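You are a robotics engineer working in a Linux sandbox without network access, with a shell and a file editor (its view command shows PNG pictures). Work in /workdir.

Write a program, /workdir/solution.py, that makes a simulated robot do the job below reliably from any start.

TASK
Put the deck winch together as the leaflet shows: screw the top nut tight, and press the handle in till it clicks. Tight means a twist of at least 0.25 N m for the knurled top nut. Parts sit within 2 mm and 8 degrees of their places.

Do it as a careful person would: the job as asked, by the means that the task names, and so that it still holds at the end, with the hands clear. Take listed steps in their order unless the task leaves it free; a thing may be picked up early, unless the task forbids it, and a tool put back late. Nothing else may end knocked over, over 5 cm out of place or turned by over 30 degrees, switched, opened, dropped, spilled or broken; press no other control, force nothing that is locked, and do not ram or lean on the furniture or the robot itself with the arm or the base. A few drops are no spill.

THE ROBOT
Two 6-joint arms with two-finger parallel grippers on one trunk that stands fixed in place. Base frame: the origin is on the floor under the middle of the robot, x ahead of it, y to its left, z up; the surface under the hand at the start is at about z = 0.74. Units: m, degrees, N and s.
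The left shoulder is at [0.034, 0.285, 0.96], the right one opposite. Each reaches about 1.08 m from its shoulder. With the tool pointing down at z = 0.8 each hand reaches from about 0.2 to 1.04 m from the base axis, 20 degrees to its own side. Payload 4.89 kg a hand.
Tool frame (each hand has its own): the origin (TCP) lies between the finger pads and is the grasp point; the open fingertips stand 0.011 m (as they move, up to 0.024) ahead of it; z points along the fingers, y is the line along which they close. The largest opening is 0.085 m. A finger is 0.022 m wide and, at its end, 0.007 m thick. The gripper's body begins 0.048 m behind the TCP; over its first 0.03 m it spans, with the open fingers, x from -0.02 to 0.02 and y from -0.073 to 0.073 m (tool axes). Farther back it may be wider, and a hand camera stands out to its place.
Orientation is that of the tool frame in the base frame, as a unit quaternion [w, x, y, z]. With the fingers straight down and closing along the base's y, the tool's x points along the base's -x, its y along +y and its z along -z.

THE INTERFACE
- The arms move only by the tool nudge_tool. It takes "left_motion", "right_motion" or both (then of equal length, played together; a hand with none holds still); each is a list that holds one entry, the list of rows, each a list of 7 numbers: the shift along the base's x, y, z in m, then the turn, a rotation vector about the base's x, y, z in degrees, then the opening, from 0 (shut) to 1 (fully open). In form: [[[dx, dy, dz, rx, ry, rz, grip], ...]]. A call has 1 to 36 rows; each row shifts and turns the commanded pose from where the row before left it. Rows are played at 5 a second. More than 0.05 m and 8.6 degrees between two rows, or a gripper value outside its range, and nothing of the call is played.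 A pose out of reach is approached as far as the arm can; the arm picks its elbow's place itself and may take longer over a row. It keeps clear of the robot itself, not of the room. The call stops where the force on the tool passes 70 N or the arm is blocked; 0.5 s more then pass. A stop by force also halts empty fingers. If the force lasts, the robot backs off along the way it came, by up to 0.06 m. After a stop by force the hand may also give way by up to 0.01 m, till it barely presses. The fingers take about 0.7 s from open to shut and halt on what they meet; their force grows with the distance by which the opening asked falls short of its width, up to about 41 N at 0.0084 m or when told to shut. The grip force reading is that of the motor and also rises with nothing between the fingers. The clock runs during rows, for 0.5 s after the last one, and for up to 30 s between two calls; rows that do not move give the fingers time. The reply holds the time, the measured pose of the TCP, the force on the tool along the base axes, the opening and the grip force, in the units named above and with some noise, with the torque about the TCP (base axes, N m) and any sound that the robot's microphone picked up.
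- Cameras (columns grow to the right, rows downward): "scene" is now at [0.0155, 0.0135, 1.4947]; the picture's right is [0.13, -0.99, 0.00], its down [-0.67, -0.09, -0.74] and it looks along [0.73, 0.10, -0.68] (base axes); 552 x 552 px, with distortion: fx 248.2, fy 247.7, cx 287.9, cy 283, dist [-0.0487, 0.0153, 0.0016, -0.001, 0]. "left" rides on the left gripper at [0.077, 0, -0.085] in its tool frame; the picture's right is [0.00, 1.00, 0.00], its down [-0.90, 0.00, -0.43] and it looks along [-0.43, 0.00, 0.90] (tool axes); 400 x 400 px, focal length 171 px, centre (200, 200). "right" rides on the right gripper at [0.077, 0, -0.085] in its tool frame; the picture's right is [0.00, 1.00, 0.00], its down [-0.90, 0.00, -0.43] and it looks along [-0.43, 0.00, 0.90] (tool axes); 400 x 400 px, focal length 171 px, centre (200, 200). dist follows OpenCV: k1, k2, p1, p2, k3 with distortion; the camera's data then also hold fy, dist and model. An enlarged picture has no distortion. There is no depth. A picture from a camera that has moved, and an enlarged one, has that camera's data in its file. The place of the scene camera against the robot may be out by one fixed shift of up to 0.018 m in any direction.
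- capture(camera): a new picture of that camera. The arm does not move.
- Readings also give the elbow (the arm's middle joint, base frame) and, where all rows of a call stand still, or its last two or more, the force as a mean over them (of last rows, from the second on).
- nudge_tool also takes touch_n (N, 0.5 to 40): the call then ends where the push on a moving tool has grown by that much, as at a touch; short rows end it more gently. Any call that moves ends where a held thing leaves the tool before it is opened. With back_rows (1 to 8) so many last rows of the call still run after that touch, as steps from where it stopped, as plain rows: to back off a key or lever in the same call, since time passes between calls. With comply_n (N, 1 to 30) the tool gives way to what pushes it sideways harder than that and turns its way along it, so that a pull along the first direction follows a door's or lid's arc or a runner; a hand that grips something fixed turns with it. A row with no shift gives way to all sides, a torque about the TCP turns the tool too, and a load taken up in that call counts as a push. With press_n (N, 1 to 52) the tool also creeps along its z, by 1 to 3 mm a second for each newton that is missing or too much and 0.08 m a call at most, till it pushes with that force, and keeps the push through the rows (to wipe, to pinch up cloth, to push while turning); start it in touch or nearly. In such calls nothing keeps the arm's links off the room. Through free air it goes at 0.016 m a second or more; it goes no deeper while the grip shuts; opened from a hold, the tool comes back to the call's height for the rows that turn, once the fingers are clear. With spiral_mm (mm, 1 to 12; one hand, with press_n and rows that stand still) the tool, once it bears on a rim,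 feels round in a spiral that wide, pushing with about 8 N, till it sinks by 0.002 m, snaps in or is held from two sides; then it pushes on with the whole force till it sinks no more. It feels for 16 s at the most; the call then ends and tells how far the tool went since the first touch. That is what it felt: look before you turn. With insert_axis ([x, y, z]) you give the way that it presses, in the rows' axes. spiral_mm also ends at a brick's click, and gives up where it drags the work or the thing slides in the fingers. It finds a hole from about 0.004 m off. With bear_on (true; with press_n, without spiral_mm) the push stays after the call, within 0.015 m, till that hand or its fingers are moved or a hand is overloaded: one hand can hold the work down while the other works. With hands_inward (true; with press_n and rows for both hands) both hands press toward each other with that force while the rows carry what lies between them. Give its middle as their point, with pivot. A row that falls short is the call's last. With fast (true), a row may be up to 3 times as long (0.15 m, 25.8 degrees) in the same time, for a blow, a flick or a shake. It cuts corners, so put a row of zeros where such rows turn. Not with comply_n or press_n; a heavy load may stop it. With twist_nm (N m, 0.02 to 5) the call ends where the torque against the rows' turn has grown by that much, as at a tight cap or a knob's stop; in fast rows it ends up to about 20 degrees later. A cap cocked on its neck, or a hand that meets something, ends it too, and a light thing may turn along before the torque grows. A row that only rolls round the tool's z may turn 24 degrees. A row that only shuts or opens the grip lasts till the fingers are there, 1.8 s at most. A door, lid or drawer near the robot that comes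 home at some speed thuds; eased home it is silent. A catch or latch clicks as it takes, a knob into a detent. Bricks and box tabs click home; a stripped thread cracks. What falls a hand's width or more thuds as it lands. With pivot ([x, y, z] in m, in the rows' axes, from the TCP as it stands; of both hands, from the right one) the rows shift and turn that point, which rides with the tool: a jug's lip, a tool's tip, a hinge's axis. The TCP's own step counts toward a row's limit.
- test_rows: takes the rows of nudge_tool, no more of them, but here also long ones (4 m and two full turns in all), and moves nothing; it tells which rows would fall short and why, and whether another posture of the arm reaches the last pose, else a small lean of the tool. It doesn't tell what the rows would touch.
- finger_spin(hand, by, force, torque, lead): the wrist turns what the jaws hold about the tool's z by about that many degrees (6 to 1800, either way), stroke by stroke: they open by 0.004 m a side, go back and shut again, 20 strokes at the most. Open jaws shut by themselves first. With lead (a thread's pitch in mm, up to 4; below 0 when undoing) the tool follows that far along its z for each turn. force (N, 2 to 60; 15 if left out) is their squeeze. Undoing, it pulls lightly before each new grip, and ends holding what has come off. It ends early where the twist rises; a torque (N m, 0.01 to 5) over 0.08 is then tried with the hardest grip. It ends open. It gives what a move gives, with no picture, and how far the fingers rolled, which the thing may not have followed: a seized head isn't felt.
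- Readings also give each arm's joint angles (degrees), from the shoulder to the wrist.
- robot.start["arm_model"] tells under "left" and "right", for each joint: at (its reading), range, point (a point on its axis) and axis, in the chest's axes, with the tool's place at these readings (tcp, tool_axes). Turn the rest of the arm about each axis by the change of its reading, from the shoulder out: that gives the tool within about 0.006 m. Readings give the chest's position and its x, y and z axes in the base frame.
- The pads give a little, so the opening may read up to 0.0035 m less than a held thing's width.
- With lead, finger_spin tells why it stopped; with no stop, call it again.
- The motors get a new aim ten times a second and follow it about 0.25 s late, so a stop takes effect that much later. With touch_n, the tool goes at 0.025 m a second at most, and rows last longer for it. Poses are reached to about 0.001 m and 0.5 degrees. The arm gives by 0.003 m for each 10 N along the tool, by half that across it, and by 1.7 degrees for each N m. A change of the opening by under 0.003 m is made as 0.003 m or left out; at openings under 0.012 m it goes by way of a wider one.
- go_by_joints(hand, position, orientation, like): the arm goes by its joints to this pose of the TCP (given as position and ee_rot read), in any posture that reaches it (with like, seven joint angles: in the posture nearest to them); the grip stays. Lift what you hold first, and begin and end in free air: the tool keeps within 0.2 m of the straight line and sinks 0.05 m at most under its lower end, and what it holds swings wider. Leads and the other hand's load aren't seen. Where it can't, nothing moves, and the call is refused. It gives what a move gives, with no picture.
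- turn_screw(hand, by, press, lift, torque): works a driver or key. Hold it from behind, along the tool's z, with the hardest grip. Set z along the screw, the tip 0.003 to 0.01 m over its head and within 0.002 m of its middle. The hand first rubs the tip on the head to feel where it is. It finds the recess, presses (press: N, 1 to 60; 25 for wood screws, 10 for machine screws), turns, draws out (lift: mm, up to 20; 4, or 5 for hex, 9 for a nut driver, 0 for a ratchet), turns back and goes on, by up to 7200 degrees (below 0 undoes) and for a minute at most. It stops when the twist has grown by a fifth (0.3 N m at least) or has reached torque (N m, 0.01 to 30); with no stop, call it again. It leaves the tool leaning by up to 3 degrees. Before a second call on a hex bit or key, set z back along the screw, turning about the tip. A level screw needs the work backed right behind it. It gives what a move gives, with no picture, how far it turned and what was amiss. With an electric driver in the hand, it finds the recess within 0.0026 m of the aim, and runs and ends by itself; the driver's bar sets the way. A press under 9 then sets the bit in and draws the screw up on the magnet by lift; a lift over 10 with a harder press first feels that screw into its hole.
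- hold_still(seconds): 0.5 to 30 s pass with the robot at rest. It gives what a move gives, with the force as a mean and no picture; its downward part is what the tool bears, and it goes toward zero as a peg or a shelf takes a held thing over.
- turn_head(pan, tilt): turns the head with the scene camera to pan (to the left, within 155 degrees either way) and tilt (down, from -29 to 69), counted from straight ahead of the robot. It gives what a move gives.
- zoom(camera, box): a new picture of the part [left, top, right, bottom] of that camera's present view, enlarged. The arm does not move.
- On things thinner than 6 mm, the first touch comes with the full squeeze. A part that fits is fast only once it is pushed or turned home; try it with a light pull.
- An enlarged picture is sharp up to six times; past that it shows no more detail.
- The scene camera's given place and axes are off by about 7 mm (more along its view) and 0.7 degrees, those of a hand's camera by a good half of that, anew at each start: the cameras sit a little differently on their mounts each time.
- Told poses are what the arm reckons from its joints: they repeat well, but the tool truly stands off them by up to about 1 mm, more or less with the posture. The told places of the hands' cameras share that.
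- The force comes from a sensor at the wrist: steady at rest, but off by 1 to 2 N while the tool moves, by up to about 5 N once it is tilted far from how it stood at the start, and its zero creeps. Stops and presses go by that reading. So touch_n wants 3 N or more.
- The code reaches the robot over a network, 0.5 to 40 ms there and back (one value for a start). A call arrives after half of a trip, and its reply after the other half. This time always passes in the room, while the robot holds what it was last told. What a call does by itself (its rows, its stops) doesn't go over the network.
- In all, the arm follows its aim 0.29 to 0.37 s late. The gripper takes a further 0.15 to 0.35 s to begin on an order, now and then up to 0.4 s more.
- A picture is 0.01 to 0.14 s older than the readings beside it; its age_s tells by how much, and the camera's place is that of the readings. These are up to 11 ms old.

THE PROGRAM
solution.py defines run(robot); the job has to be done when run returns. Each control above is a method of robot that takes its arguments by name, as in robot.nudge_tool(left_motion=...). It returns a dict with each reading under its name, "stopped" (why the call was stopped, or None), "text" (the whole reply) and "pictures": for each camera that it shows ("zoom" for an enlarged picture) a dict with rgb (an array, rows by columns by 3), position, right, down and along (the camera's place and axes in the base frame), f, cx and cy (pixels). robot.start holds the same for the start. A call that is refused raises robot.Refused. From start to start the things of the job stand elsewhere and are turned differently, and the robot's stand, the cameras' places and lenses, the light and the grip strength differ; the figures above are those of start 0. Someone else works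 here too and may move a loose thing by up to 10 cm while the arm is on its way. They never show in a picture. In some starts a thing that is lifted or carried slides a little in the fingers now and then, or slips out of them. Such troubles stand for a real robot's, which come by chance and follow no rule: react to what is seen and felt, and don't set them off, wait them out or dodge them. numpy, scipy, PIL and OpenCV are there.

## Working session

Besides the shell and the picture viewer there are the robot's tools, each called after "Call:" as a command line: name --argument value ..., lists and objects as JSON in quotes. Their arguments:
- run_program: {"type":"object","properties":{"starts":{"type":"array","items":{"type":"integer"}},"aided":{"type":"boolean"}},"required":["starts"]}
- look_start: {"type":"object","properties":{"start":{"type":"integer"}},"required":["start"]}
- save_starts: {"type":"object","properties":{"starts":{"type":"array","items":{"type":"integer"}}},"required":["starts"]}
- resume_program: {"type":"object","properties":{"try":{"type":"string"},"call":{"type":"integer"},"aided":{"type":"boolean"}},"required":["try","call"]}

Start 0 reads:
t: 0.0
left_position: [0.526, 0.1927, 1.1091]
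left_ee_rot: [0.0, -0.001, 1.0, -0.002]
left_wrist_force: [0.0, 0.0, 0.0]
left_moment: [0.0, 0.0, 0.0]
left_gripper_width: 0.0853
left_grip_force: 0.1
left_joint angles: [10.9, 1.4, 0.0, 93.6, 94.9, 89.8, 11.0]
left_elbow: [0.0691, 0.411, 1.3851]
right_position: [0.5108, -0.3423, 1.1138]
right_ee_rot: [0.001, 0.0, 1.0, 0.001]
right_wrist_force: [0.0, 0.0, 0.0]
right_moment: [0.0, 0.0, 0.0]
right_gripper_width: 0.0853
right_grip_force: 0.1
right_joint angles: [-7.3, -7.3, 0.0, 101.1, 93.8, 89.9, -7.3]
right_elbow: [0.0069, -0.406, 1.3821]
chest position: [-0.0001, -0.0, 0.9601]
chest axes: [[1.0, 0.0, 0.0], [0.0, 1.0, 0.0], [0.0, 0.0, 1.0]]
head pan, tilt: [7.6, 42.7]
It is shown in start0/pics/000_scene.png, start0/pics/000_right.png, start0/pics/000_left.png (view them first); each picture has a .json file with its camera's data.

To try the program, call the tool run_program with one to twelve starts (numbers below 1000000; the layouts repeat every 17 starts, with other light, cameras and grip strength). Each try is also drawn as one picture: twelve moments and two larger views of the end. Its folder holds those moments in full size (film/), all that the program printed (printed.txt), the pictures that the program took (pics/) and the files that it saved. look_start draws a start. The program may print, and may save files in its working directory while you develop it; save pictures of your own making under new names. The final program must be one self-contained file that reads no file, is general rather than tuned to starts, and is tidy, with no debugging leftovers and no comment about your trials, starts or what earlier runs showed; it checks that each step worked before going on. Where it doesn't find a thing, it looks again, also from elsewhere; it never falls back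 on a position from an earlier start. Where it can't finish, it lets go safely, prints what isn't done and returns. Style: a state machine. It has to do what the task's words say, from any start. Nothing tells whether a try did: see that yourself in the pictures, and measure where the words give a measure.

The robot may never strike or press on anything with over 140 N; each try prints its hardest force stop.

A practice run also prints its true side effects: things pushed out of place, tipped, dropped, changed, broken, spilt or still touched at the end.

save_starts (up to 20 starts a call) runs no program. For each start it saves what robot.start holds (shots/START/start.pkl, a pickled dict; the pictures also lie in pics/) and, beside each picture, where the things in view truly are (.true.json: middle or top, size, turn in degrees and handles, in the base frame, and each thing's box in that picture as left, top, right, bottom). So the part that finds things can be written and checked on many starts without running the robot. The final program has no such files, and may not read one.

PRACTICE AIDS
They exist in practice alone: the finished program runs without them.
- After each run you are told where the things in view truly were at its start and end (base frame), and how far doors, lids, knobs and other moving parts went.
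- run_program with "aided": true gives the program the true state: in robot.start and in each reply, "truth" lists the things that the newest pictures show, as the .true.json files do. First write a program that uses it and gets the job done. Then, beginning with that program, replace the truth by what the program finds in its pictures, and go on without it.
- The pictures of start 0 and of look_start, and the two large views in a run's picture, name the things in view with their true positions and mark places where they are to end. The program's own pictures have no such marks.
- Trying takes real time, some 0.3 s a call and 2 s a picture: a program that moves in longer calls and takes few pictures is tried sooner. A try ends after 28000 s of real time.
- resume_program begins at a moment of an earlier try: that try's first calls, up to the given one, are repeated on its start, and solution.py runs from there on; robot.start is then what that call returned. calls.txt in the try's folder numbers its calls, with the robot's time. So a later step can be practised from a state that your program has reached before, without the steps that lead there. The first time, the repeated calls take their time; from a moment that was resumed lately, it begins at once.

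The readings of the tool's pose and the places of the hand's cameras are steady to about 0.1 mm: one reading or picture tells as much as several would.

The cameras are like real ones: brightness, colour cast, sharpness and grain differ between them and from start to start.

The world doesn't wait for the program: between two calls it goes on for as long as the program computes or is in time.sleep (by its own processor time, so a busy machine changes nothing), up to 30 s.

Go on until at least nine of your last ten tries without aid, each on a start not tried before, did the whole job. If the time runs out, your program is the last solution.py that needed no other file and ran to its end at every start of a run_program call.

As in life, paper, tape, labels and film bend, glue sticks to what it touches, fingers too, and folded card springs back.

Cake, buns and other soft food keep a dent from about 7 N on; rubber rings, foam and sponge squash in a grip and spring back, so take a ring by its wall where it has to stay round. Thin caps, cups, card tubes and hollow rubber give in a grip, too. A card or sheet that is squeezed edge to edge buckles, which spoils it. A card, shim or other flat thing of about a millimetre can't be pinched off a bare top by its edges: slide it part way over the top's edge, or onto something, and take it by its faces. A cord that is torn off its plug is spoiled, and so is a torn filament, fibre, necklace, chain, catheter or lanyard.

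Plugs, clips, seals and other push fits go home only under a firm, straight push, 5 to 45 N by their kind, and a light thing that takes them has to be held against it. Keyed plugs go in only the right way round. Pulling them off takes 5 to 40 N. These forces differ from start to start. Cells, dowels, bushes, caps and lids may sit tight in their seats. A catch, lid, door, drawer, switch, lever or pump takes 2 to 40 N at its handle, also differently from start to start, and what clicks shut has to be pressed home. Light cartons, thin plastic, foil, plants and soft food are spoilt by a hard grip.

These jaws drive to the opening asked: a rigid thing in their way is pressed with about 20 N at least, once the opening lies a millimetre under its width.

```bash
cd /workdir; ls -laR . | head -50; cat start0/pics/*.json; nproc; free -g
```

```text
.:
total 16
drwxr-xr-x  4 agent agent 4096 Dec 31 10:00 .
drwxr-xr-x 22 root  root  4096 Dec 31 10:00 ..
drwxr-xr-x  2 agent agent 4096 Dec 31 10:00 pics
drwxr-xr-x  3 agent agent 4096 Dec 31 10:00 start0

./pics:
total 8
drwxr-xr-x 2 agent agent 4096 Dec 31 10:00 .
drwxr-xr-x 4 agent agent 4096 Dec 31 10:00 ..

./start0:
total 12
drwxr-xr-x 3 agent agent 4096 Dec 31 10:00 .
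drwxr-xr-x 4 agent agent 4096 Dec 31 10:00 ..
drwxr-xr-x 2 agent agent 4096 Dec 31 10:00 pics

./start0/pics:
total 948
drwxr-xr-x 2 agent agent   4096 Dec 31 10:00 .
drwxr-xr-x 3 agent agent   4096 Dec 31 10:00 ..
-rw-r--r-- 1 agent agent    197 Jan  1  1970 000_left.json
-rw-r--r-- 1 agent agent 215692 Jan  1  1970 000_left.png
-rw-r--r-- 1 agent agent    196 Jan  1  1970 000_right.json
-rw-r--r-- 1 agent agent 248107 Jan  1  1970 000_right.png
-rw-r--r-- 1 agent agent    275 Jan  1  1970 000_scene.json
-rw-r--r-- 1 agent agent 482972 Jan  1  1970 000_scene.png
{"position": [0.4496, 0.1914, 1.1938], "right": [-0.0002, 1.0, -0.0037], "down": [0.9035, 0.0017, 0.4285], "along": [0.4285, -0.0032, -0.9035], "f": 171.4, "cx": 200.0, "cy": 200.0, "age_s": 0.093}{"position": [0.4341, -0.3427, 1.1992], "right": [0.0004, 1.0, 0.0011], "down": [0.9029, -0.0008, 0.4297], "along": [0.4297, 0.0008, -0.9029], "f": 171.4, "cx": 200.0, "cy": 200.0, "age_s": 0.089}{"position": [0.0155, 0.0135, 1.4947], "right": [0.1314, -0.9913, 0.0], "down": [-0.6721, -0.0891, -0.7351], "along": [0.7287, 0.0966, -0.678], "f": 248.2, "cx": 287.9, "cy": 283.0, "fy": 247.7, "dist": [-0.0487, 0.0153, 0.0016, -0.001, 0], "model": "radial", "age_s": 0.088}2
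               total        used        free      shared  buff/cache   available
Mem:               3           0           3           0           0           3
Swap:              0           0           0
```

View /workdir/start0/pics/000_scene.png

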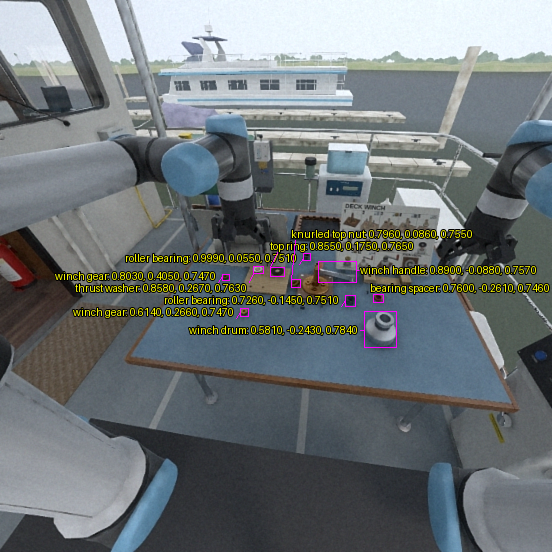

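View /workdir/start0/pics/000_right.png

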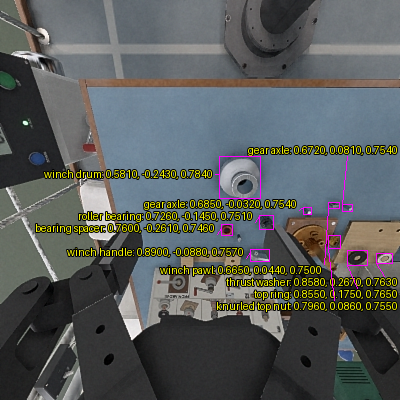

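View /workdir/start0/pics/000_left.png

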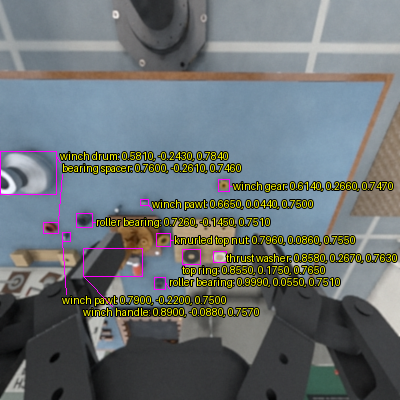

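Call:
save_starts --starts '[0,1,2,3,4,5,6,7,8,9,10,11,12,13,14,15,16]'

```text
shots/0: start.pkl, pics/000_scene.true.json, pics/000_right.true.json, pics/000_left.true.json
shots/1: start.pkl, pics/000_scene.true.json, pics/000_right.true.json, pics/000_left.true.json
shots/2: start.pkl, pics/000_scene.true.json, pics/000_right.true.json, pics/000_left.true.json
shots/3: start.pkl, pics/000_scene.true.json, pics/000_right.true.json, pics/000_left.true.json
shots/4: start.pkl, pics/000_scene.true.json, pics/000_right.true.json, pics/000_left.true.json
shots/5: start.pkl, pics/000_scene.true.json, pics/000_right.true.json, pics/000_left.true.json
shots/6: start.pkl, pics/000_scene.true.json, pics/000_right.true.json, pics/000_left.true.json
shots/7: start.pkl, pics/000_scene.true.json, pics/000_right.true.json, pics/000_left.true.json
shots/8: start.pkl, pics/000_scene.true.json, pics/000_right.true.json, pics/000_left.true.json
shots/9: start.pkl, pics/000_scene.true.json, pics/000_right.true.json, pics/000_left.true.json
shots/10: start.pkl, pics/000_scene.true.json, pics/000_right.true.json, pics/000_left.true.json
shots/11: start.pkl, pics/000_scene.true.json, pics/000_right.true.json, pics/000_left.true.json
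shots/12: start.pkl, pics/000_scene.true.json, pics/000_right.true.json, pics/000_left.true.json
shots/13: start.pkl, pics/000_scene.true.json, pics/000_right.true.json, pics/000_left.true.json
shots/14: start.pkl, pics/000_scene.true.json, pics/000_right.true.json, pics/000_left.true.json
shots/15: start.pkl, pics/000_scene.true.json, pics/000_right.true.json, pics/000_left.true.json
shots/16: start.pkl, pics/000_scene.true.json, pics/000_right.true.json, pics/000_left.true.json
```

```bash
cd /workdir; ls -R shots | head -40; cat shots/0/pics/*scene.true.json; python3 -c "import cv2,scipy,numpy,sys;print(cv2.__version__,scipy.__version__,numpy.__version__,sys.version)"; pip list 2>/dev/null; which gcc g++ cc
```

```text
shots:
0
1
10
11
12
13
14
15
16
2
3
4
5
6
7
8
9

shots/0:
pics
start.pkl

shots/0/pics:
000_left.json
000_left.png
000_left.true.json
000_right.json
000_right.png
000_right.true.json
000_scene.json
000_scene.png
000_scene.true.json

shots/1:
pics
start.pkl

shots/1/pics:
000_left.json
{"time_s": 0.0, "things": [{"name": "gear axle", "centre": [0.672, 0.081, 0.754], "size": [0.01, 0.01, 0.028], "yaw": 74.0, "tilt": 0, "foot_top_z": [0.74, 0.768]}, {"name": "winch gear", "centre": [0.614, 0.266, 0.747], "size": [0.028, 0.027, 0.014], "yaw": -126.0, "tilt": 0, "foot_top_z": [0.74, 0.754], "box": [240, 308, 248, 316]}, {"name": "winch pawl", "centre": [0.665, 0.044, 0.75], "size": [0.018, 0.009, 0.02], "yaw": 99.0, "tilt": 0, "foot_top_z": [0.74, 0.76]}, {"name": "roller bearing", "centre": [0.726, -0.145, 0.751], "size": [0.036, 0.036, 0.022], "yaw": 110.0, "tilt": 0, "foot_top_z": [0.74, 0.762], "box": [345, 295, 355, 306]}, {"name": "gear axle", "centre": [0.685, -0.032, 0.754], "size": [0.01, 0.01, 0.028], "yaw": -62.0, "tilt": 0, "foot_top_z": [0.74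, 0.768]}, {"name": "winch gear", "centre": [0.803, 0.405, 0.747], "size": [0.028, 0.027, 0.014], "yaw": -32.0, "tilt": 0, "foot_top_z": [0.74, 0.754], "box": [222, 274, 229, 280]}, {"name": "winch pawl", "centre": [0.79, -0.22, 0.75], "size": [0.018, 0.009, 0.02], "yaw": -3.0, "tilt": 0, "foot_top_z": [0.74, 0.76]}, {"name": "roller bearing", "centre": [0.999, 0.055, 0.751], "size": [0.036, 0.036, 0.022], "yaw": 39.0, "tilt": 0, "foot_top_z": [0.74, 0.762], "box": [303, 253, 310, 260]}, {"name": "thrust washer", "centre": [0.858, 0.267, 0.763], "size": [0.043, 0.043, 0.005], "yaw": -90.0, "tilt": 0, "foot_top_z": [0.761, 0.766], "box": [253, 266, 263, 273]}, {"name": "bearing spacer", "centre": [0.76, -0.261, 0.746], "size": [0.034, 0.034, 0.012], "yaw": -3.0, "tilt": 0, "foot_top_z": [0.74, 0.752], "box": [373, 294, 383, 302]}, {"name": "winch drum", "centre": [0.581, -0.243, 0.784], "size": [0.106, 0.106, 0.088], "yaw": 33.0, "tilt": 0, "foot_top_z": [0.74, 0.828], "box": [364, 311, 396, 347]}, {"name": "top ring", "centre": [0.855, 0.175, 0.765], "size": [0.058, 0.058, 0.008], "yaw": -90.0, "tilt": 0, "foot_top_z": [0.761, 0.769], "box": [270, 267, 284, 276]}, {"name": "knurled top nut", "centre": [0.796, 0.086, 0.755], "size": [0.04, 0.04, 0.012], "yaw": -40.0, "tilt": 29, "foot_top_z": [0.736, 0.774], "box": [291, 279, 300, 287]}, {"name": "winch handle", "centre": [0.89, -0.088, 0.757], "size": [0.184, 0.03, 0.103], "yaw": 83.0, "tilt": 103, "foot_top_z": [0.724, 0.79], "box": [318, 261, 356, 282]}]}4.12.0 1.16.1 2.3.5 3.13.15 (main, Aug  5 2026, 12:25:43) [GCC 15.3.0]which: no gcc in (/usr/local/sbin:/usr/local/bin:/usr/sbin:/usr/bin:/sbin:/bin)
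which: no g++ in (/usr/local/sbin:/usr/local/bin:/usr/sbin:/usr/bin:/sbin:/bin)
which: no cc in (/usr/local/sbin:/usr/local/bin:/usr/sbin:/usr/bin:/sbin:/bin)
```

```bash
cd /workdir; cat > show.py <<'E'
import json,pickle,sys
for s in range(17):
    t=json.load(open(f'shots/{s}/pics/000_scene.true.json'))
    d=pickle.load(open(f'shots/{s}/start.pkl','rb'))
    print('---',s,d['left_position'],d['right_position'],d['head pan, tilt'],d['chest position'])
    for x in sorted(t['things'],key=lambda x:x['name']): print('  ',x['name'],x['centre'],x['size'],x['yaw'],x['tilt'],x['foot_top_z'],[k for k in x if k not in('name','centre','size','yaw','tilt','foot_top_z','box')] or '')
print(d.keys()); print(d['arm_model']); print(d['text'])
E
python3 show.py | cut -c1-2500 | awk 'NR<=85 || /^---/ || NR>=240' | tail -n 150
```

```text
--- 0 [0.526, 0.1927, 1.1091] [0.5108, -0.3423, 1.1138] [7.6, 42.7] [-0.0001, -0.0, 0.9601]
   bearing spacer [0.76, -0.261, 0.746] [0.034, 0.034, 0.012] -3.0 0 [0.74, 0.752] 
   gear axle [0.672, 0.081, 0.754] [0.01, 0.01, 0.028] 74.0 0 [0.74, 0.768] 
   gear axle [0.685, -0.032, 0.754] [0.01, 0.01, 0.028] -62.0 0 [0.74, 0.768] 
   knurled top nut [0.796, 0.086, 0.755] [0.04, 0.04, 0.012] -40.0 29 [0.736, 0.774] 
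   roller bearing [0.726, -0.145, 0.751] [0.036, 0.036, 0.022] 110.0 0 [0.74, 0.762] 
   roller bearing [0.999, 0.055, 0.751] [0.036, 0.036, 0.022] 39.0 0 [0.74, 0.762] 
   thrust washer [0.858, 0.267, 0.763] [0.043, 0.043, 0.005] -90.0 0 [0.761, 0.766] 
   top ring [0.855, 0.175, 0.765] [0.058, 0.058, 0.008] -90.0 0 [0.761, 0.769] 
   winch drum [0.581, -0.243, 0.784] [0.106, 0.106, 0.088] 33.0 0 [0.74, 0.828] 
   winch gear [0.614, 0.266, 0.747] [0.028, 0.027, 0.014] -126.0 0 [0.74, 0.754] 
   winch gear [0.803, 0.405, 0.747] [0.028, 0.027, 0.014] -32.0 0 [0.74, 0.754] 
   winch handle [0.89, -0.088, 0.757] [0.184, 0.03, 0.103] 83.0 103 [0.724, 0.79] 
   winch pawl [0.665, 0.044, 0.75] [0.018, 0.009, 0.02] 99.0 0 [0.74, 0.76] 
   winch pawl [0.79, -0.22, 0.75] [0.018, 0.009, 0.02] -3.0 0 [0.74, 0.76] 
--- 1 [0.6291, 0.2574, 1.0667] [0.5104, -0.2318, 1.072] [-7.3, 45.9] [0.0, 0.0, 0.9601]
   bearing spacer [1.008, -0.019, 0.746] [0.034, 0.034, 0.012] 92.0 0 [0.74, 0.752] 
   gear axle [0.635, -0.162, 0.754] [0.01, 0.01, 0.028] -153.0 0 [0.74, 0.768] 
   gear axle [0.663, 0.246, 0.754] [0.01, 0.01, 0.028] -42.0 0 [0.74, 0.768] 
   knurled top nut [0.687, 0.104, 0.746] [0.04, 0.04, 0.012] -138.0 0 [0.74, 0.752] 
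   leaflet [0.991, 0.26, 0.873] [0.42, 0.193, 0.265] 90.0 0 [0.74, 1.005] 
   roller bearing [0.663, -0.272, 0.751] [0.036, 0.036, 0.022] -155.0 0 [0.74, 0.762] 
   roller bearing [0.599, -0.115, 0.751] [0.036, 0.036, 0.022] 89.0 0 [0.74, 0.762] 
   thrust washer [0.858, 0.167, 0.763] [0.043, 0.043, 0.005] -90.0 0 [0.761, 0.766] 
   top ring [0.855, 0.075, 0.765] [0.058, 0.058, 0.008] -90.0 0 [0.761, 0.769] 
   winch drum [0.625, -0.383, 0.784] [0.106, 0.106, 0.088] 121.0 0 [0.74, 0.828] 
   winch gear [0.519, -0.011, 0.747] [0.028, 0.027, 0.014] -9.0 0 [0.74, 0.754] 
   winch gear [0.751, 0.309, 0.747] [0.028, 0.027, 0.014] -70.0 0 [0.74, 0.754] 
   winch handle [0.855, -0.428, 0.797] [0.184, 0.03, 0.103] -85.0 0 [0.746, 0.849] 
   winch parts board [0.81, 0.115, 0.753] [0.19, 0.17, 0.026] -90.0 0 [0.74, 0.766] 
   winch pawl [0.884, -0.172, 0.75] [0.018, 0.009, 0.02] -173.0 0 [0.74, 0.76] 
   winch pawl [0.858, -0.016, 0.75] [0.018, 0.009, 0.02] -156.0 0 [0.74, 0.76] 
--- 2 [0.5824, 0.2354, 1.0406] [0.5181, -0.2135, 1.1178] [-1.3, 36.2] [-0.0002, 0.0, 0.96]
   bearing spacer [0.73, -0.174, 0.746] [0.034, 0.034, 0.012] -32.0 0 [0.74, 0.752] 
   gear axle [0.63, -0.009, 0.754] [0.01, 0.01, 0.028] -99.0 0 [0.74, 0.768] 
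   gear axle [0.662, 0.382, 0.754] [0.01, 0.01, 0.028] 44.0 0 [0.74, 0.768] 
   knurled top nut [0.606, 0.077, 0.746] [0.04, 0.04, 0.012] -49.0 0 [0.74, 0.752] 
   leaflet [0.941, 0.36, 0.873] [0.42, 0.193, 0.265] 90.0 0 [0.74, 1.005] 
   roller bearing [0.944, 0.014, 0.751] [0.036, 0.036, 0.022] 18.0 0 [0.74, 0.762] 
   roller bearing [0.559, -0.043, 0.751] [0.036, 0.036, 0.022] -35.0 0 [0.74, 0.762] 
   thrust washer [0.808, 0.267, 0.763] [0.043, 0.043, 0.005] -90.0 0 [0.761, 0.766] 
   top ring [0.805, 0.175, 0.765] [0.058, 0.058, 0.008] -90.0 0 [0.761, 0.769] 
   winch drum [0.696, -0.287, 0.784] [0.106, 0.106, 0.088] 92.0 0 [0.74, 0.828] 
   winch gear [0.883, 0.059, 0.747] [0.028, 0.027, 0.014] -122.0 0 [0.74, 0.754] 
   winch gear [0.701, 0.474, 0.747] [0.028, 0.027, 0.014] 148.0 0 [0.74, 0.754] 
   winch handle [0.804, -0.347, 0.797] [0.184, 0.03, 0.103] -92.0 0 [0.746, 0.849] 
   winch parts board [0.76, 0.215, 0.753] [0.19, 0.17, 0.026] -90.0 0 [0.74, 0.766] 
   winch pawl [0.643, -0.082, 0.75] [0.018, 0.009, 0.02] 149.0 0 [0.74, 0.76] 
--- 3 [0.4963, 0.261, 1.1177] [0.6233, -0.3087, 1.0382] [9.0, 45.6] [-0.0001, -0.0001, 0.9599]
   bearing spacer [0.968, 0.018, 0.746] [0.034, 0.034, 0.012] 105.0 0 [0.74, 0.752] 
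   gear axle [0.624, -0.043, 0.754] [0.01, 0.01, 0.028] 134.0 0 [0.74, 0.768] 
   handle rest [0.774, -0.275, 0.754] [0.2, 0.05, 0.028] -74.0 0 [0.74, 0.768] 
   knurled top nut [0.568, 0.16, 0.746] [0.04, 0.04, 0.012] 179.0 0 [0.74, 0.752] 
   leaflet [0.984, -0.271, 0.873] [0.42, 0.193, 0.265] -89.0 0 [0.74, 1.005] 
   roller bearing [0.562, -0.01, 0.751] [0.036, 0.036, 0.022] -163.0 0 [0.74, 0.762] 
   roller bearing [0.816, -0.051, 0.751] [0.036, 0.036, 0.022] -161.0 0 [0.74, 0.762] 
   thrust washer [0.778, 0.328, 0.763] [0.043, 0.043, 0.005] -95.0 0 [0.761, 0.766] 
   top ring [0.768, 0.237, 0.765] [0.058, 0.058, 0.008] -95.0 0 [0.761, 0.769] 
   winch drum [0.615, -0.214, 0.784] [0.106, 0.106, 0.088] -101.0 0 [0.74, 0.828] 
   winch gear [0.599, 0.459, 0.747] [0.028, 0.027, 0.014] -155.0 0 [0.74, 0.754] 
   winch gear [0.759, 0.462, 0.747] [0.028, 0.027, 0.014] 59.0 0 [0.74, 0.754] 
   winch handle [0.76, -0.249, 0.789] [0.184, 0.03, 0.103] -94.0 11 [0.721, 0.857] 
   winch parts board [0.726, 0.28, 0.753] [0.19, 0.17, 0.026] -95.0 0 [0.74, 0.766] 
   winch pawl [0.821, 0.091, 0.75] [0.018, 0.009, 0.02] 82.0 0 [0.74, 0.76] 
   winch pawl [0.633, -0.082, 0.75] [0.018, 0.009, 0.02] -55.0 0 [0.74, 0.76] 
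--- 4 [0.5808, 0.2494, 1.1018] [0.6224, -0.3011, 1.1085] [3.2, 39.4] [0.0, 0.0, 0.9601]
   bearing spacer [0.804, -0.331, 0.746] [0.034, 0.034, 0.012] -100.0 0 [0.74, 0.752] 
   gear axle [0.61, 0.187, 0.754] [0.01, 0.01, 0.028] -148.0 0 [0.74, 0.768] 
   knurled top nut [0.809, 0.081, 0.757] [0.04, 0.04, 0.012] -60.0 38 [0.736, 0.778] 
   roller bearing [0.748, -0.084, 0.751] [0.036, 0.036, 0.022] -160.0 0 [0.74, 0.762] 
   roller bearing [1.037, 0.032, 0.751] [0.036, 0.036, 0.022] -71.0 0 [0.74, 0.762] 
   thrust washer [0.908, 0.267, 0.763] [0.043, 0.043, 0.005] -90.0 0 [0.761, 0.766] 
   top ring [0.905, 0.175, 0.765] [0.058, 0.058, 0.008] -90.0 0 [0.761, 0.769] 
   winch drum [0.808, -0.22, 0.784] [0.106, 0.106, 0.088] -93.0 0 [0.74, 0.828] 
   winch gear [0.681, 0.133, 0.747] [0.028, 0.027, 0.014] 78.0 0 [0.74, 0.754] 
   winch gear [0.623, 0.248, 0.747] [0.028, 0.027, 0.014] -79.0 0 [0.74, 0.754] 
   winch handle [0.925, -0.312, 0.797] [0.184, 0.03, 0.103] -90.0 0 [0.746, 0.849] 
   winch pawl [0.653, 0.022, 0.75] [0.018, 0.009, 0.02] 69.0 0 [0.74, 0.76] 
   winch pawl [0.657, -0.23, 0.75] [0.018, 0.009, 0.02] 39.0 0 [0.74, 0.76] 
--- 5 [0.5567, 0.2555, 1.0452] [0.5329, -0.1744, 1.0814] [0.3, 48.7] [-0.0001, 0.0, 0.9599]
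   bearing spacer [0.992, 0.053, 0.746] [0.034, 0.034, 0.012] 174.0 0 [0.74, 0.752] 
   gear axle [0.656, 0.058, 0.754] [0.01, 0.01, 0.028] -93.0 0 [0.74, 0.768] 
   gear axle [0.736, -0.014, 0.754] [0.01, 0.01, 0.028] -134.0 0 [0.74, 0.768] 
   knurled top nut [0.687, 0.232, 0.746] [0.04, 0.04, 0.012] 69.0 0 [0.74, 0.752] 
   roller bearing [0.846, -0.132, 0.751] [0.036, 0.036, 0.022] 140.0 0 [0.74, 0.762] 
--- 6 [0.5401, 0.149, 1.1368] [0.6859, -0.3685, 1.0628] [-0.4, 44.2] [0.0, 0.0001, 0.96]Traceback (most recent call last):
  File "/workdir/show.py", line 6, in <module>
    for x in sorted(t['things'],key=lambda x:x['name']): print('  ',x['name'],x['centre'],x['size'],x['yaw'],x['tilt'],x['foot_top_z'],[k for k in x if k not in('name','centre','size','yaw','tilt','foot_top_z','box')] or '')
                                                                                          ~^^^^^^^^
KeyError: 'size'
```

```bash
cd /workdir; cat > show.py <<'E'
import json,pickle,sys
names={}
for s in range(17):
    for c in ('scene','left','right'):
        t=json.load(open(f'shots/{s}/pics/000_{c}.true.json'))
        for x in t['things']:
            names.setdefault(x['name'],[]).append((s,x))
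for n,v in names.items(): print(n,len(v),v[0])
d=pickle.load(open(f'shots/0/start.pkl','rb'))
print(d.keys()); print(d['arm_model']); print(d['text'][:1500])
E
python3 show.py
```

```text
gear axle 75 (0, {'name': 'gear axle', 'centre': [0.672, 0.081, 0.754], 'size': [0.01, 0.01, 0.028], 'yaw': 74.0, 'tilt': 0, 'foot_top_z': [0.74, 0.768]})
winch gear 102 (0, {'name': 'winch gear', 'centre': [0.614, 0.266, 0.747], 'size': [0.028, 0.027, 0.014], 'yaw': -126.0, 'tilt': 0, 'foot_top_z': [0.74, 0.754], 'box': [240, 308, 248, 316]})
winch pawl 84 (0, {'name': 'winch pawl', 'centre': [0.665, 0.044, 0.75], 'size': [0.018, 0.009, 0.02], 'yaw': 99.0, 'tilt': 0, 'foot_top_z': [0.74, 0.76]})
roller bearing 102 (0, {'name': 'roller bearing', 'centre': [0.726, -0.145, 0.751], 'size': [0.036, 0.036, 0.022], 'yaw': 110.0, 'tilt': 0, 'foot_top_z': [0.74, 0.762], 'box': [345, 295, 355, 306]})
thrust washer 51 (0, {'name': 'thrust washer', 'centre': [0.858, 0.267, 0.763], 'size': [0.043, 0.043, 0.005], 'yaw': -90.0, 'tilt': 0, 'foot_top_z': [0.761, 0.766], 'box': [253, 266, 263, 273]})
bearing spacer 51 (0, {'name': 'bearing spacer', 'centre': [0.76, -0.261, 0.746], 'size': [0.034, 0.034, 0.012], 'yaw': -3.0, 'tilt': 0, 'foot_top_z': [0.74, 0.752], 'box': [373, 294, 383, 302]})
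winch drum 51 (0, {'name': 'winch drum', 'centre': [0.581, -0.243, 0.784], 'size': [0.106, 0.106, 0.088], 'yaw': 33.0, 'tilt': 0, 'foot_top_z': [0.74, 0.828], 'box': [364, 311, 396, 347]})
top ring 51 (0, {'name': 'top ring', 'centre': [0.855, 0.175, 0.765], 'size': [0.058, 0.058, 0.008], 'yaw': -90.0, 'tilt': 0, 'foot_top_z': [0.761, 0.769], 'box': [270, 267, 284, 276]})
knurled top nut 51 (0, {'name': 'knurled top nut', 'centre': [0.796, 0.086, 0.755], 'size': [0.04, 0.04, 0.012], 'yaw': -40.0, 'tilt': 29, 'foot_top_z': [0.736, 0.774], 'box': [291, 279, 300, 287]})
winch handle 51 (0, {'name': 'winch handle', 'centre': [0.89, -0.088, 0.757], 'size': [0.184, 0.03, 0.103], 'yaw': 83.0, 'tilt': 103, 'foot_top_z': [0.724, 0.79], 'box': [318, 261, 356, 282]})
winch parts board 36 (1, {'name': 'winch parts board', 'centre': [0.81, 0.115, 0.753], 'size': [0.19, 0.17, 0.026], 'yaw': -90.0, 'tilt': 0, 'foot_top_z': [0.74, 0.766], 'box': [214, 260, 259, 292]})
leaflet 18 (1, {'name': 'leaflet', 'centre': [0.991, 0.26, 0.873], 'size': [0.42, 0.193, 0.265], 'yaw': 90.0, 'tilt': 0, 'foot_top_z': [0.74, 1.005], 'box': [141, 208, 252, 271]})
handle rest 24 (3, {'name': 'handle rest', 'centre': [0.774, -0.275, 0.754], 'size': [0.2, 0.05, 0.028], 'yaw': -74.0, 'tilt': 0, 'foot_top_z': [0.74, 0.768], 'box': [361, 275, 416, 293]})
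anchor down button 3 (6, {'name': 'anchor down button', 'centre': [0.58, -0.696, 0.778], 'handles': [[0.58, -0.693, 0.779]], 'moves': 'slides', 'axis': [0.0, -0.94, -0.34], 'now': -0.0, 'shut_open': [0.0, 0.003], 'box': [483, 312, 491, 321]})
dict_keys(['stopped', 'text', 't', 'left_position', 'left_ee_rot', 'left_wrist_force', 'left_moment', 'left_gripper_width', 'left_grip_force', 'left_joint angles', 'left_elbow', 'right_position', 'right_ee_rot', 'right_wrist_force', 'right_moment', 'right_gripper_width', 'right_grip_force', 'right_joint angles', 'right_elbow', 'chest position', 'chest axes', 'head pan, tilt', 'pictures', 'arm_model'])
{'left': {'at': [10.93, 1.37, 0.0, 93.56, 94.94, 89.79, 10.98], 'range': [[-170.0, 170.0], [-95.0, 112.0], [0.0, 0.0], [2.0, 164.0], [-66.0, 273.0], [-170.0, 170.0], [-175.0, 175.0]], 'point': [[0.06, 0.42, 0.0], [0.0338, 0.2845, 0.0], [0.0338, 0.2845, 0.0], [0.0686, 0.4112, 0.4249], [0.4521, 0.3372, 0.3912], [0.428, 0.2125, 0.3912], [0.5262, 0.1931, 0.2912]], 'axis': [[0.0, 0.0, -1.0], [0.1896, 0.9819, 0.0], [0.0, 0.0, 0.0], [0.1896, 0.9819, 0.0], [-0.1896, -0.9819, 0.0], [0.9819, -0.1896, 0.0003], [0.0005, 0.0037, 1.0]], 'slides': [False, False, False, False, False, False, False], 'tcp': [0.5261, 0.1926, 0.1492], 'tool_axes': [[-1.0, -0.001, 0.0005], [-0.001, 1.0, -0.0037], [-0.0005, -0.0037, -1.0]]}, 'right': {'at': [-7.29, -7.32, 0.0, 101.09, 93.84, 89.93, -7.31], 'range': [[-170.0, 170.0], [-95.0, 112.0], [0.0, 0.0], [2.0, 164.0], [-66.0, 273.0], [-170.0, 170.0], [-175.0, 175.0]], 'point': [[0.06, -0.42, 0.0], [0.0775, -0.2831, 0.0], [0.0775, -0.2831, 0.0], [0.0072, -0.4062, 0.4215], [0.3952, -0.4558, 0.3957], [0.4113, -0.3298, 0.3957], [0.5106, -0.3424, 0.2959]], 'axis': [[0.0, 0.0, 1.0], [0.1268, 0.9919, 0.0], [0.0, 0.0, 0.0], [0.1268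, 0.9919, 0.0], [-0.1268, -0.9919, 0.0], [-0.9919, 0.1268, -0.0011], [0.0013, 0.0011, -1.0]], 'slides': [False, False, False, False, False, False, False], 'tcp': [0.5108, -0.3423, 0.1538], 'tool_axes': [[-1.0, -0.0004, -0.0013], [-0.0004, 1.0, 0.0011], [0.0013, 0.0011, -1.0]]}}
t: 0.0
left_position: [0.526, 0.1927, 1.1091]
left_ee_rot: [0.0, -0.001, 1.0, -0.002]
left_wrist_force: [0.0, 0.0, 0.0]
left_moment: [0.0, 0.0, 0.0]
left_gripper_width: 0.0853
left_grip_force: 0.1
left_joint angles: [10.9, 1.4, 0.0, 93.6, 94.9, 89.8, 11.0]
left_elbow: [0.0691, 0.411, 1.3851]
right_position: [0.5108, -0.3423, 1.1138]
right_ee_rot: [0.001, 0.0, 1.0, 0.001]
right_wrist_force: [0.0, 0.0, 0.0]
right_moment: [0.0, 0.0, 0.0]
right_gripper_width: 0.0853
right_grip_force: 0.1
right_joint angles: [-7.3, -7.3, 0.0, 101.1, 93.8, 89.9, -7.3]
right_elbow: [0.0069, -0.406, 1.3821]
chest position: [-0.0001, -0.0, 0.9601]
chest axes: [[1.0, 0.0, 0.0], [0.0, 1.0, 0.0], [0.0, 0.0, 1.0]]
head pan, tilt: [7.6, 42.7]
```

Call:
look_start --start 1

```text
t: 0.0
left_position: [0.6291, 0.2574, 1.0667]
left_ee_rot: [0.0, 0.001, 1.0, 0.001]
left_wrist_force: [0.0, 0.0, 0.0]
left_moment: [0.0, 0.0, 0.0]
left_gripper_width: 0.0852
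left_grip_force: 0.1
left_joint angles: [2.9, 12.3, 0.0, 87.5, 99.8, 90.1, 2.8]
left_elbow: [0.1502, 0.4079, 1.3751]
right_position: [0.5104, -0.2318, 1.072]
right_ee_rot: [0.0, 0.0, 1.0, 0.0]
right_wrist_force: [0.0, 0.0, 0.0]
right_moment: [0.0, 0.0, 0.0]
right_gripper_width: 0.0852
right_grip_force: 0.1
right_joint angles: [6.8, -2.2, 0.0, 102.6, 100.4, 90.0, 6.8]
right_elbow: [0.0431, -0.4151, 1.3851]
chest position: [0.0, 0.0, 0.9601]
chest axes: [[1.0, 0.0, 0.0], [0.0, 1.0, 0.0], [0.0, 0.0, 1.0]]
head pan, tilt: [-7.3, 45.9]
pictures: runs/002_start1/pics/000_scene.png, runs/002_start1/pics/000_right.png, runs/002_start1/pics/000_left.png
```

```bash
cd /workdir; cat > mont.py <<'E'
import sys,cv2,numpy as np
def mont(files,out,cols,size=None):
    ims=[cv2.imread(f) if isinstance(f,str) else f for f in files]
    if size: ims=[cv2.resize(i,(size,int(size*i.shape[0]/i.shape[1])),interpolation=cv2.INTER_CUBIC if size>i.shape[1] else cv2.INTER_AREA) for i in ims]
    h=max(i.shape[0] for i in ims);w=max(i.shape[1] for i in ims)
    rows=(len(ims)+cols-1)//cols
    M=np.zeros((rows*h,cols*w,3),np.uint8)
    for k,i in enumerate(ims): M[k//cols*h:k//cols*h+i.shape[0],k%cols*w:k%cols*w+i.shape[1]]=i
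    cv2.imwrite(out,M)
if __name__=='__main__':
    mont(sys.argv[4:],sys.argv[1],int(sys.argv[2]),int(sys.argv[3]) or None)
E
mkdir -p v; python3 - <<'E'
import pickle,cv2
from mont import mont
ims=[]
for s in range(17):
    d=pickle.load(open(f'shots/{s}/start.pkl','rb'))
    im=d['pictures']['scene']['rgb'][:,:,::-1][150:450,50:530].copy()
    cv2.putText(im,str(s),(5,20),0,0.7,(0,255,255),2)
    ims.append(im)
mont(ims,'v/all.png',4)
print({k:(v if k!='rgb' else v.shape) for k,v in d['pictures']['scene'].items()})
print({k:(v if k!='rgb' else v.shape) for k,v in d['pictures']['left'].items()})
E
```

```text
{'position': array([ 0.0083, -0.013 ,  1.4838]), 'right': array([-0.1362, -0.9907,  0.    ]), 'down': array([-0.7467,  0.1027, -0.6572]), 'along': array([ 0.6511, -0.0895, -0.7537]), 'f': 240.2, 'cx': 287.9, 'cy': 283.0, 'fy': 239.8, 'dist': array([-0.0487,  0.0153,  0.0016, -0.001 ,  0.    ]), 'model': 'radial', 'age_s': 0.126, 'rgb': (552, 552, 3)}
{'position': array([0.4729, 0.1133, 1.1932]), 'right': array([-0.0018,  1.    , -0.0016]), 'down': array([0.9032, 0.0024, 0.4292]), 'along': array([ 4.292e-01, -7.000e-04, -9.032e-01]), 'f': 171.4, 'cx': 200.0, 'cy': 200.0, 'age_s': 0.11, 'rgb': (400, 400, 3)}
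```

View /workdir/v/all.png

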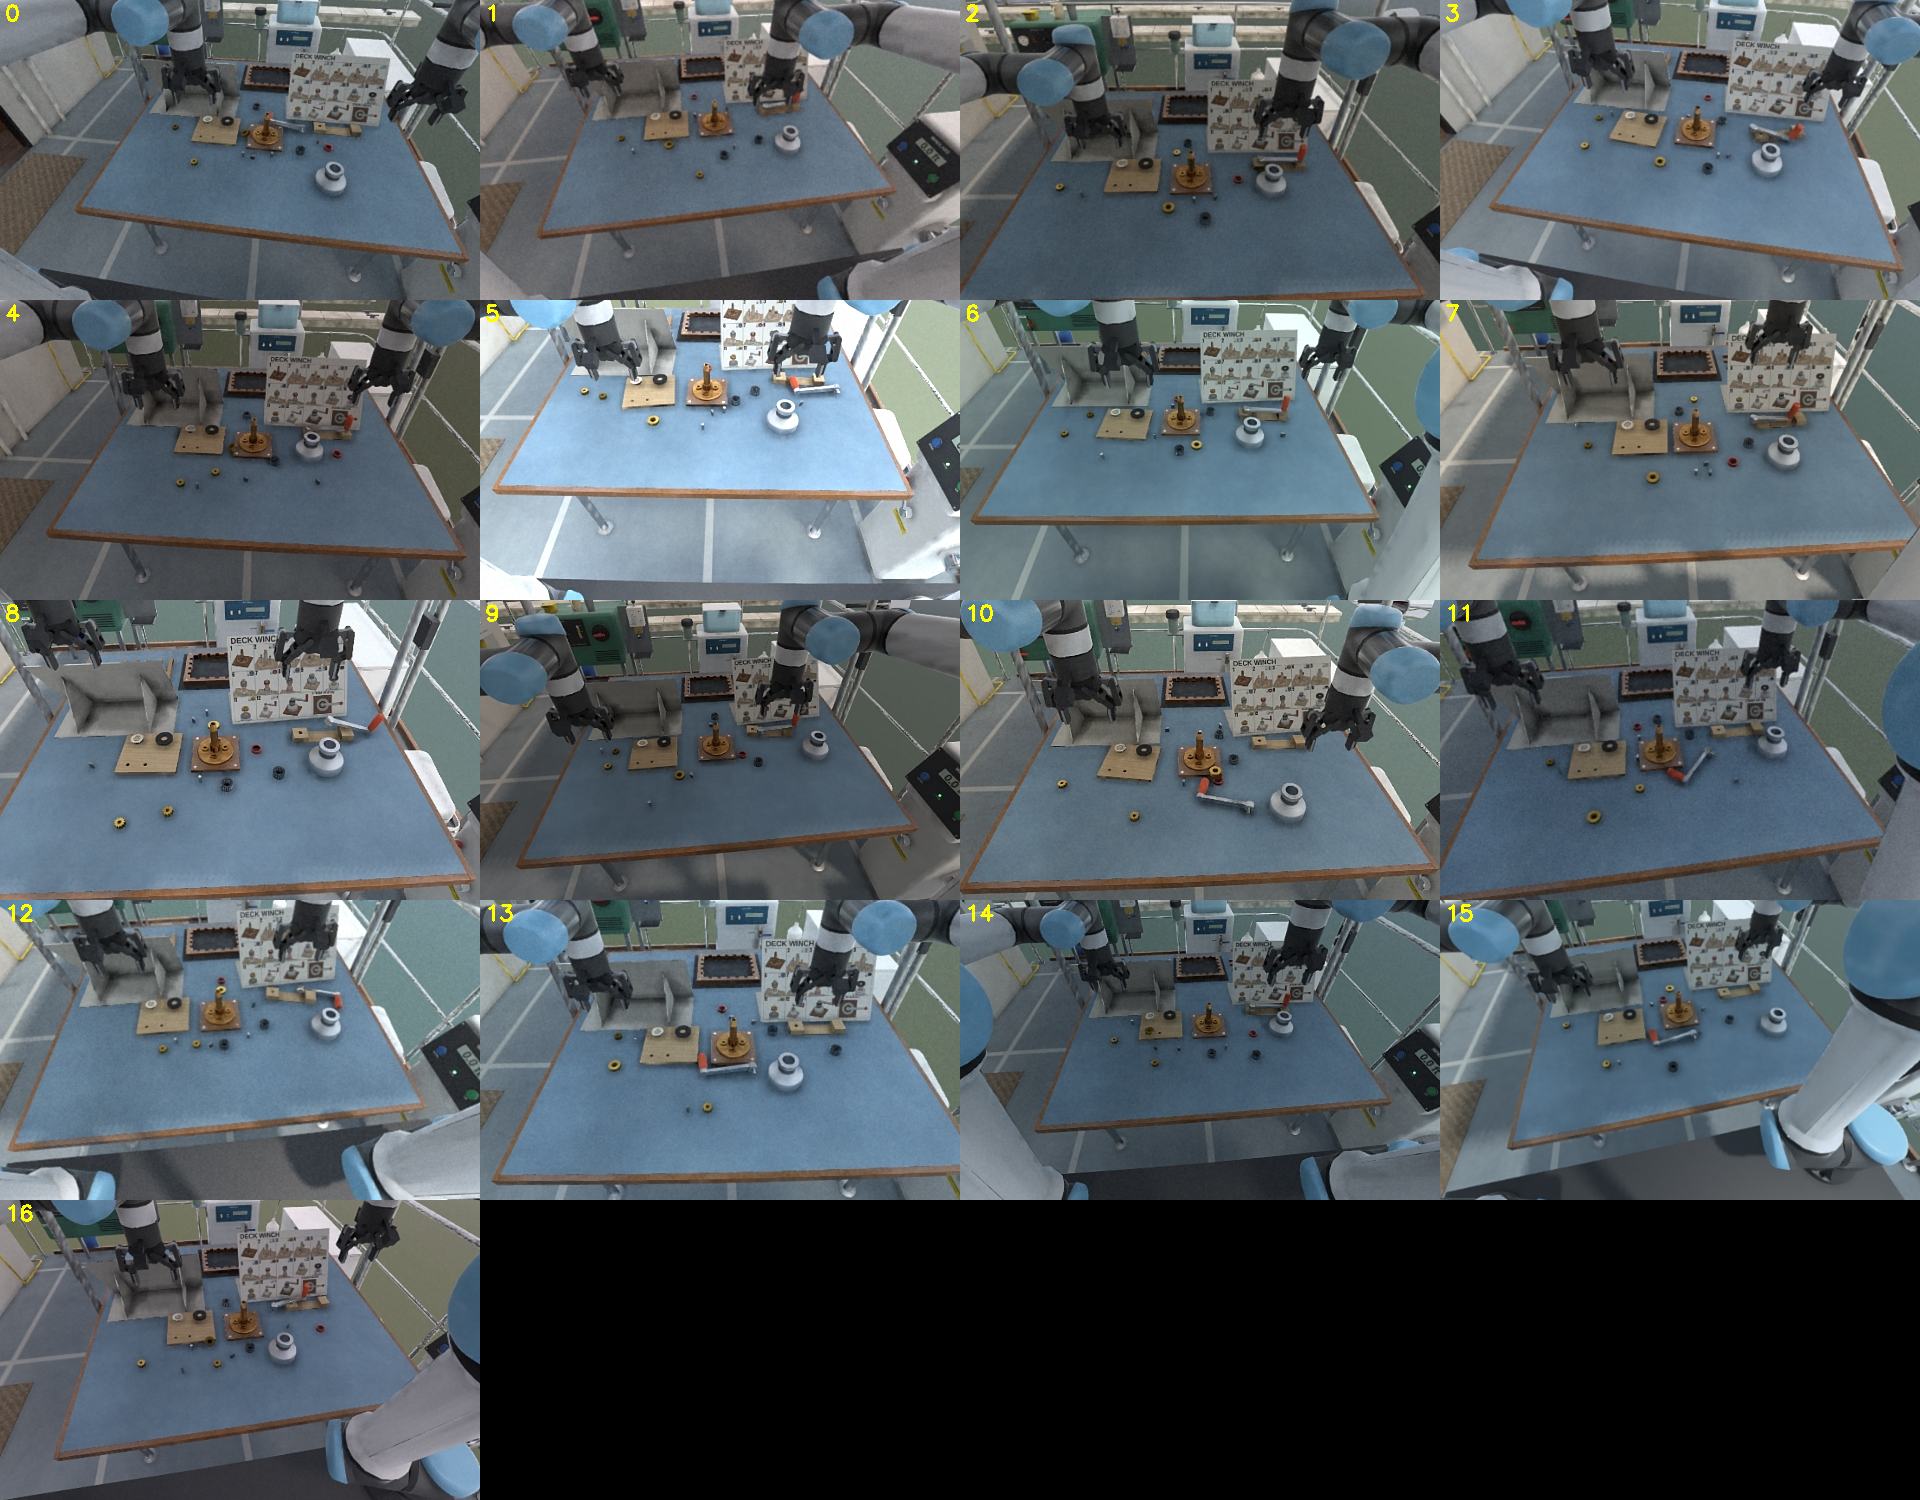

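```bash
cd /workdir; cat > tr.py <<'E'
import json
def truth(s):
    out={}
    for c in ('scene','left','right'):
        t=json.load(open(f'shots/{s}/pics/000_{c}.true.json'))
        for x in t['things']: out[(x['name'],tuple(x['centre']))]=x
    return [out[k] for k in sorted(out)]
if __name__=='__main__':
  for s in range(17):
    T=truth(s)
    print('---',s,len([x for x in T if x['name'] not in('leaflet','handle rest','winch parts board','anchor down button')]))
    for x in T:
        if x['name'] in('winch handle','handle rest','knurled top nut') or x.get('tilt',0)!=0 or (x.get('foot_top_z',[.74])[0]!=.74 and x['name'] not in('thrust washer','top ring')): print('  ',x['name'],x['centre'],x['yaw'],x['tilt'],x['foot_top_z'])
E
python3 tr.py
cat > solution.py <<'E'
import numpy as np
def run(robot):
    print(robot.start.get('truth'))
    r=robot.zoom(camera='scene',box=[330,180,445,295])
    print(r['text']); print(r.keys()); print({k:(v if k!='rgb' else v.shape) for k,v in r['pictures']['zoom'].items()})
    r=robot.zoom(camera='scene',box=[335,195,395,255])
    r=robot.zoom(camera='scene',box=[270,240,362,332])
    r=robot.zoom(camera='left',box=[100,200,167,267])
    print(r['text']);print({k:(v if k!='rgb' else v.shape) for k,v in r['pictures']['zoom'].items()})
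    r=robot.nudge_tool(left_motion=[[[0.02,-0.02,-0.01,0,0,0,1]]*9])
    print(r['text']); print(r.keys(), r['pictures'].keys())
    r=robot.capture(camera='left')
    print(r['text'])
E
```

```text
--- 0 14
   knurled top nut [0.796, 0.086, 0.755] -40.0 29 [0.736, 0.774]
   winch handle [0.89, -0.088, 0.757] 83.0 103 [0.724, 0.79]
--- 1 14
   knurled top nut [0.687, 0.104, 0.746] -138.0 0 [0.74, 0.752]
   winch handle [0.855, -0.428, 0.797] -85.0 0 [0.746, 0.849]
--- 2 13
   knurled top nut [0.606, 0.077, 0.746] -49.0 0 [0.74, 0.752]
   winch handle [0.804, -0.347, 0.797] -92.0 0 [0.746, 0.849]
--- 3 13
   handle rest [0.774, -0.275, 0.754] -74.0 0 [0.74, 0.768]
   knurled top nut [0.568, 0.16, 0.746] 179.0 0 [0.74, 0.752]
   winch handle [0.76, -0.249, 0.789] -94.0 11 [0.721, 0.857]
--- 4 13
   knurled top nut [0.809, 0.081, 0.757] -60.0 38 [0.736, 0.778]
   winch handle [0.925, -0.312, 0.797] -90.0 0 [0.746, 0.849]
--- 5 13
   knurled top nut [0.687, 0.232, 0.746] 69.0 0 [0.74, 0.752]
   winch handle [0.878, -0.369, 0.756] 97.0 85 [0.735, 0.778]
--- 6 12
   handle rest [0.881, -0.289, 0.754] -93.0 0 [0.74, 0.768]
   knurled top nut [0.71, -0.01, 0.746] 176.0 0 [0.74, 0.752]
   winch handle [0.88, -0.291, 0.797] -93.0 0 [0.746, 0.849]
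--- 7 13
   handle rest [0.808, -0.433, 0.754] -85.0 0 [0.74, 0.768]
   knurled top nut [0.564, 0.047, 0.746] 16.0 0 [0.74, 0.752]
   winch handle [0.806, -0.404, 0.789] -80.0 10 [0.722, 0.856]
--- 8 12
   knurled top nut [0.821, 0.059, 0.746] 83.0 0 [0.74, 0.752]
   winch handle [0.765, -0.411, 0.798] -91.0 19 [0.719, 0.876]
--- 9 13
   knurled top nut [0.65, 0.101, 0.746] -84.0 0 [0.74, 0.752]
   winch handle [0.857, -0.329, 0.797] -86.0 0 [0.746, 0.849]
--- 10 11
   knurled top nut [0.721, -0.101, 0.76] -128.0 0 [0.754, 0.766]
   winch handle [0.62, -0.127, 0.755] 73.0 88 [0.736, 0.773]
--- 11 14
   handle rest [0.875, -0.36, 0.754] -90.0 0 [0.74, 0.768]
   knurled top nut [0.55, 0.167, 0.746] 176.0 0 [0.74, 0.752]
   winch handle [0.726, -0.155, 0.755] 141.0 88 [0.736, 0.773]
--- 12 14
   handle rest [0.714, -0.295, 0.754] -103.0 0 [0.74, 0.768]
   knurled top nut [0.776, -0.013, 0.746] -105.0 0 [0.74, 0.752]
   winch handle [0.699, -0.411, 0.755] -106.0 88 [0.736, 0.773]
--- 13 14
   handle rest [0.775, -0.36, 0.754] -90.0 0 [0.74, 0.768]
   knurled top nut [0.617, 0.342, 0.746] -96.0 0 [0.74, 0.752]
   winch handle [0.61, -0.028, 0.755] 97.0 88 [0.736, 0.773]
--- 14 14
   knurled top nut [0.717, 0.165, 0.758] 137.0 0 [0.752, 0.764]
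   winch handle [0.82, -0.399, 0.797] -95.0 0 [0.746, 0.849]
--- 15 13
   handle rest [0.775, -0.46, 0.754] -90.0 0 [0.74, 0.768]
   knurled top nut [0.869, -0.141, 0.746] 137.0 0 [0.74, 0.752]
   winch handle [0.578, -0.105, 0.755] 98.0 88 [0.736, 0.773]
--- 16 13
   handle rest [0.775, -0.46, 0.754] -90.0 0 [0.74, 0.768]
   knurled top nut [0.614, -0.006, 0.754] 79.0 25 [0.738, 0.769]
   winch handle [0.783, -0.376, 0.792] -76.0 0 [0.741, 0.844]
```

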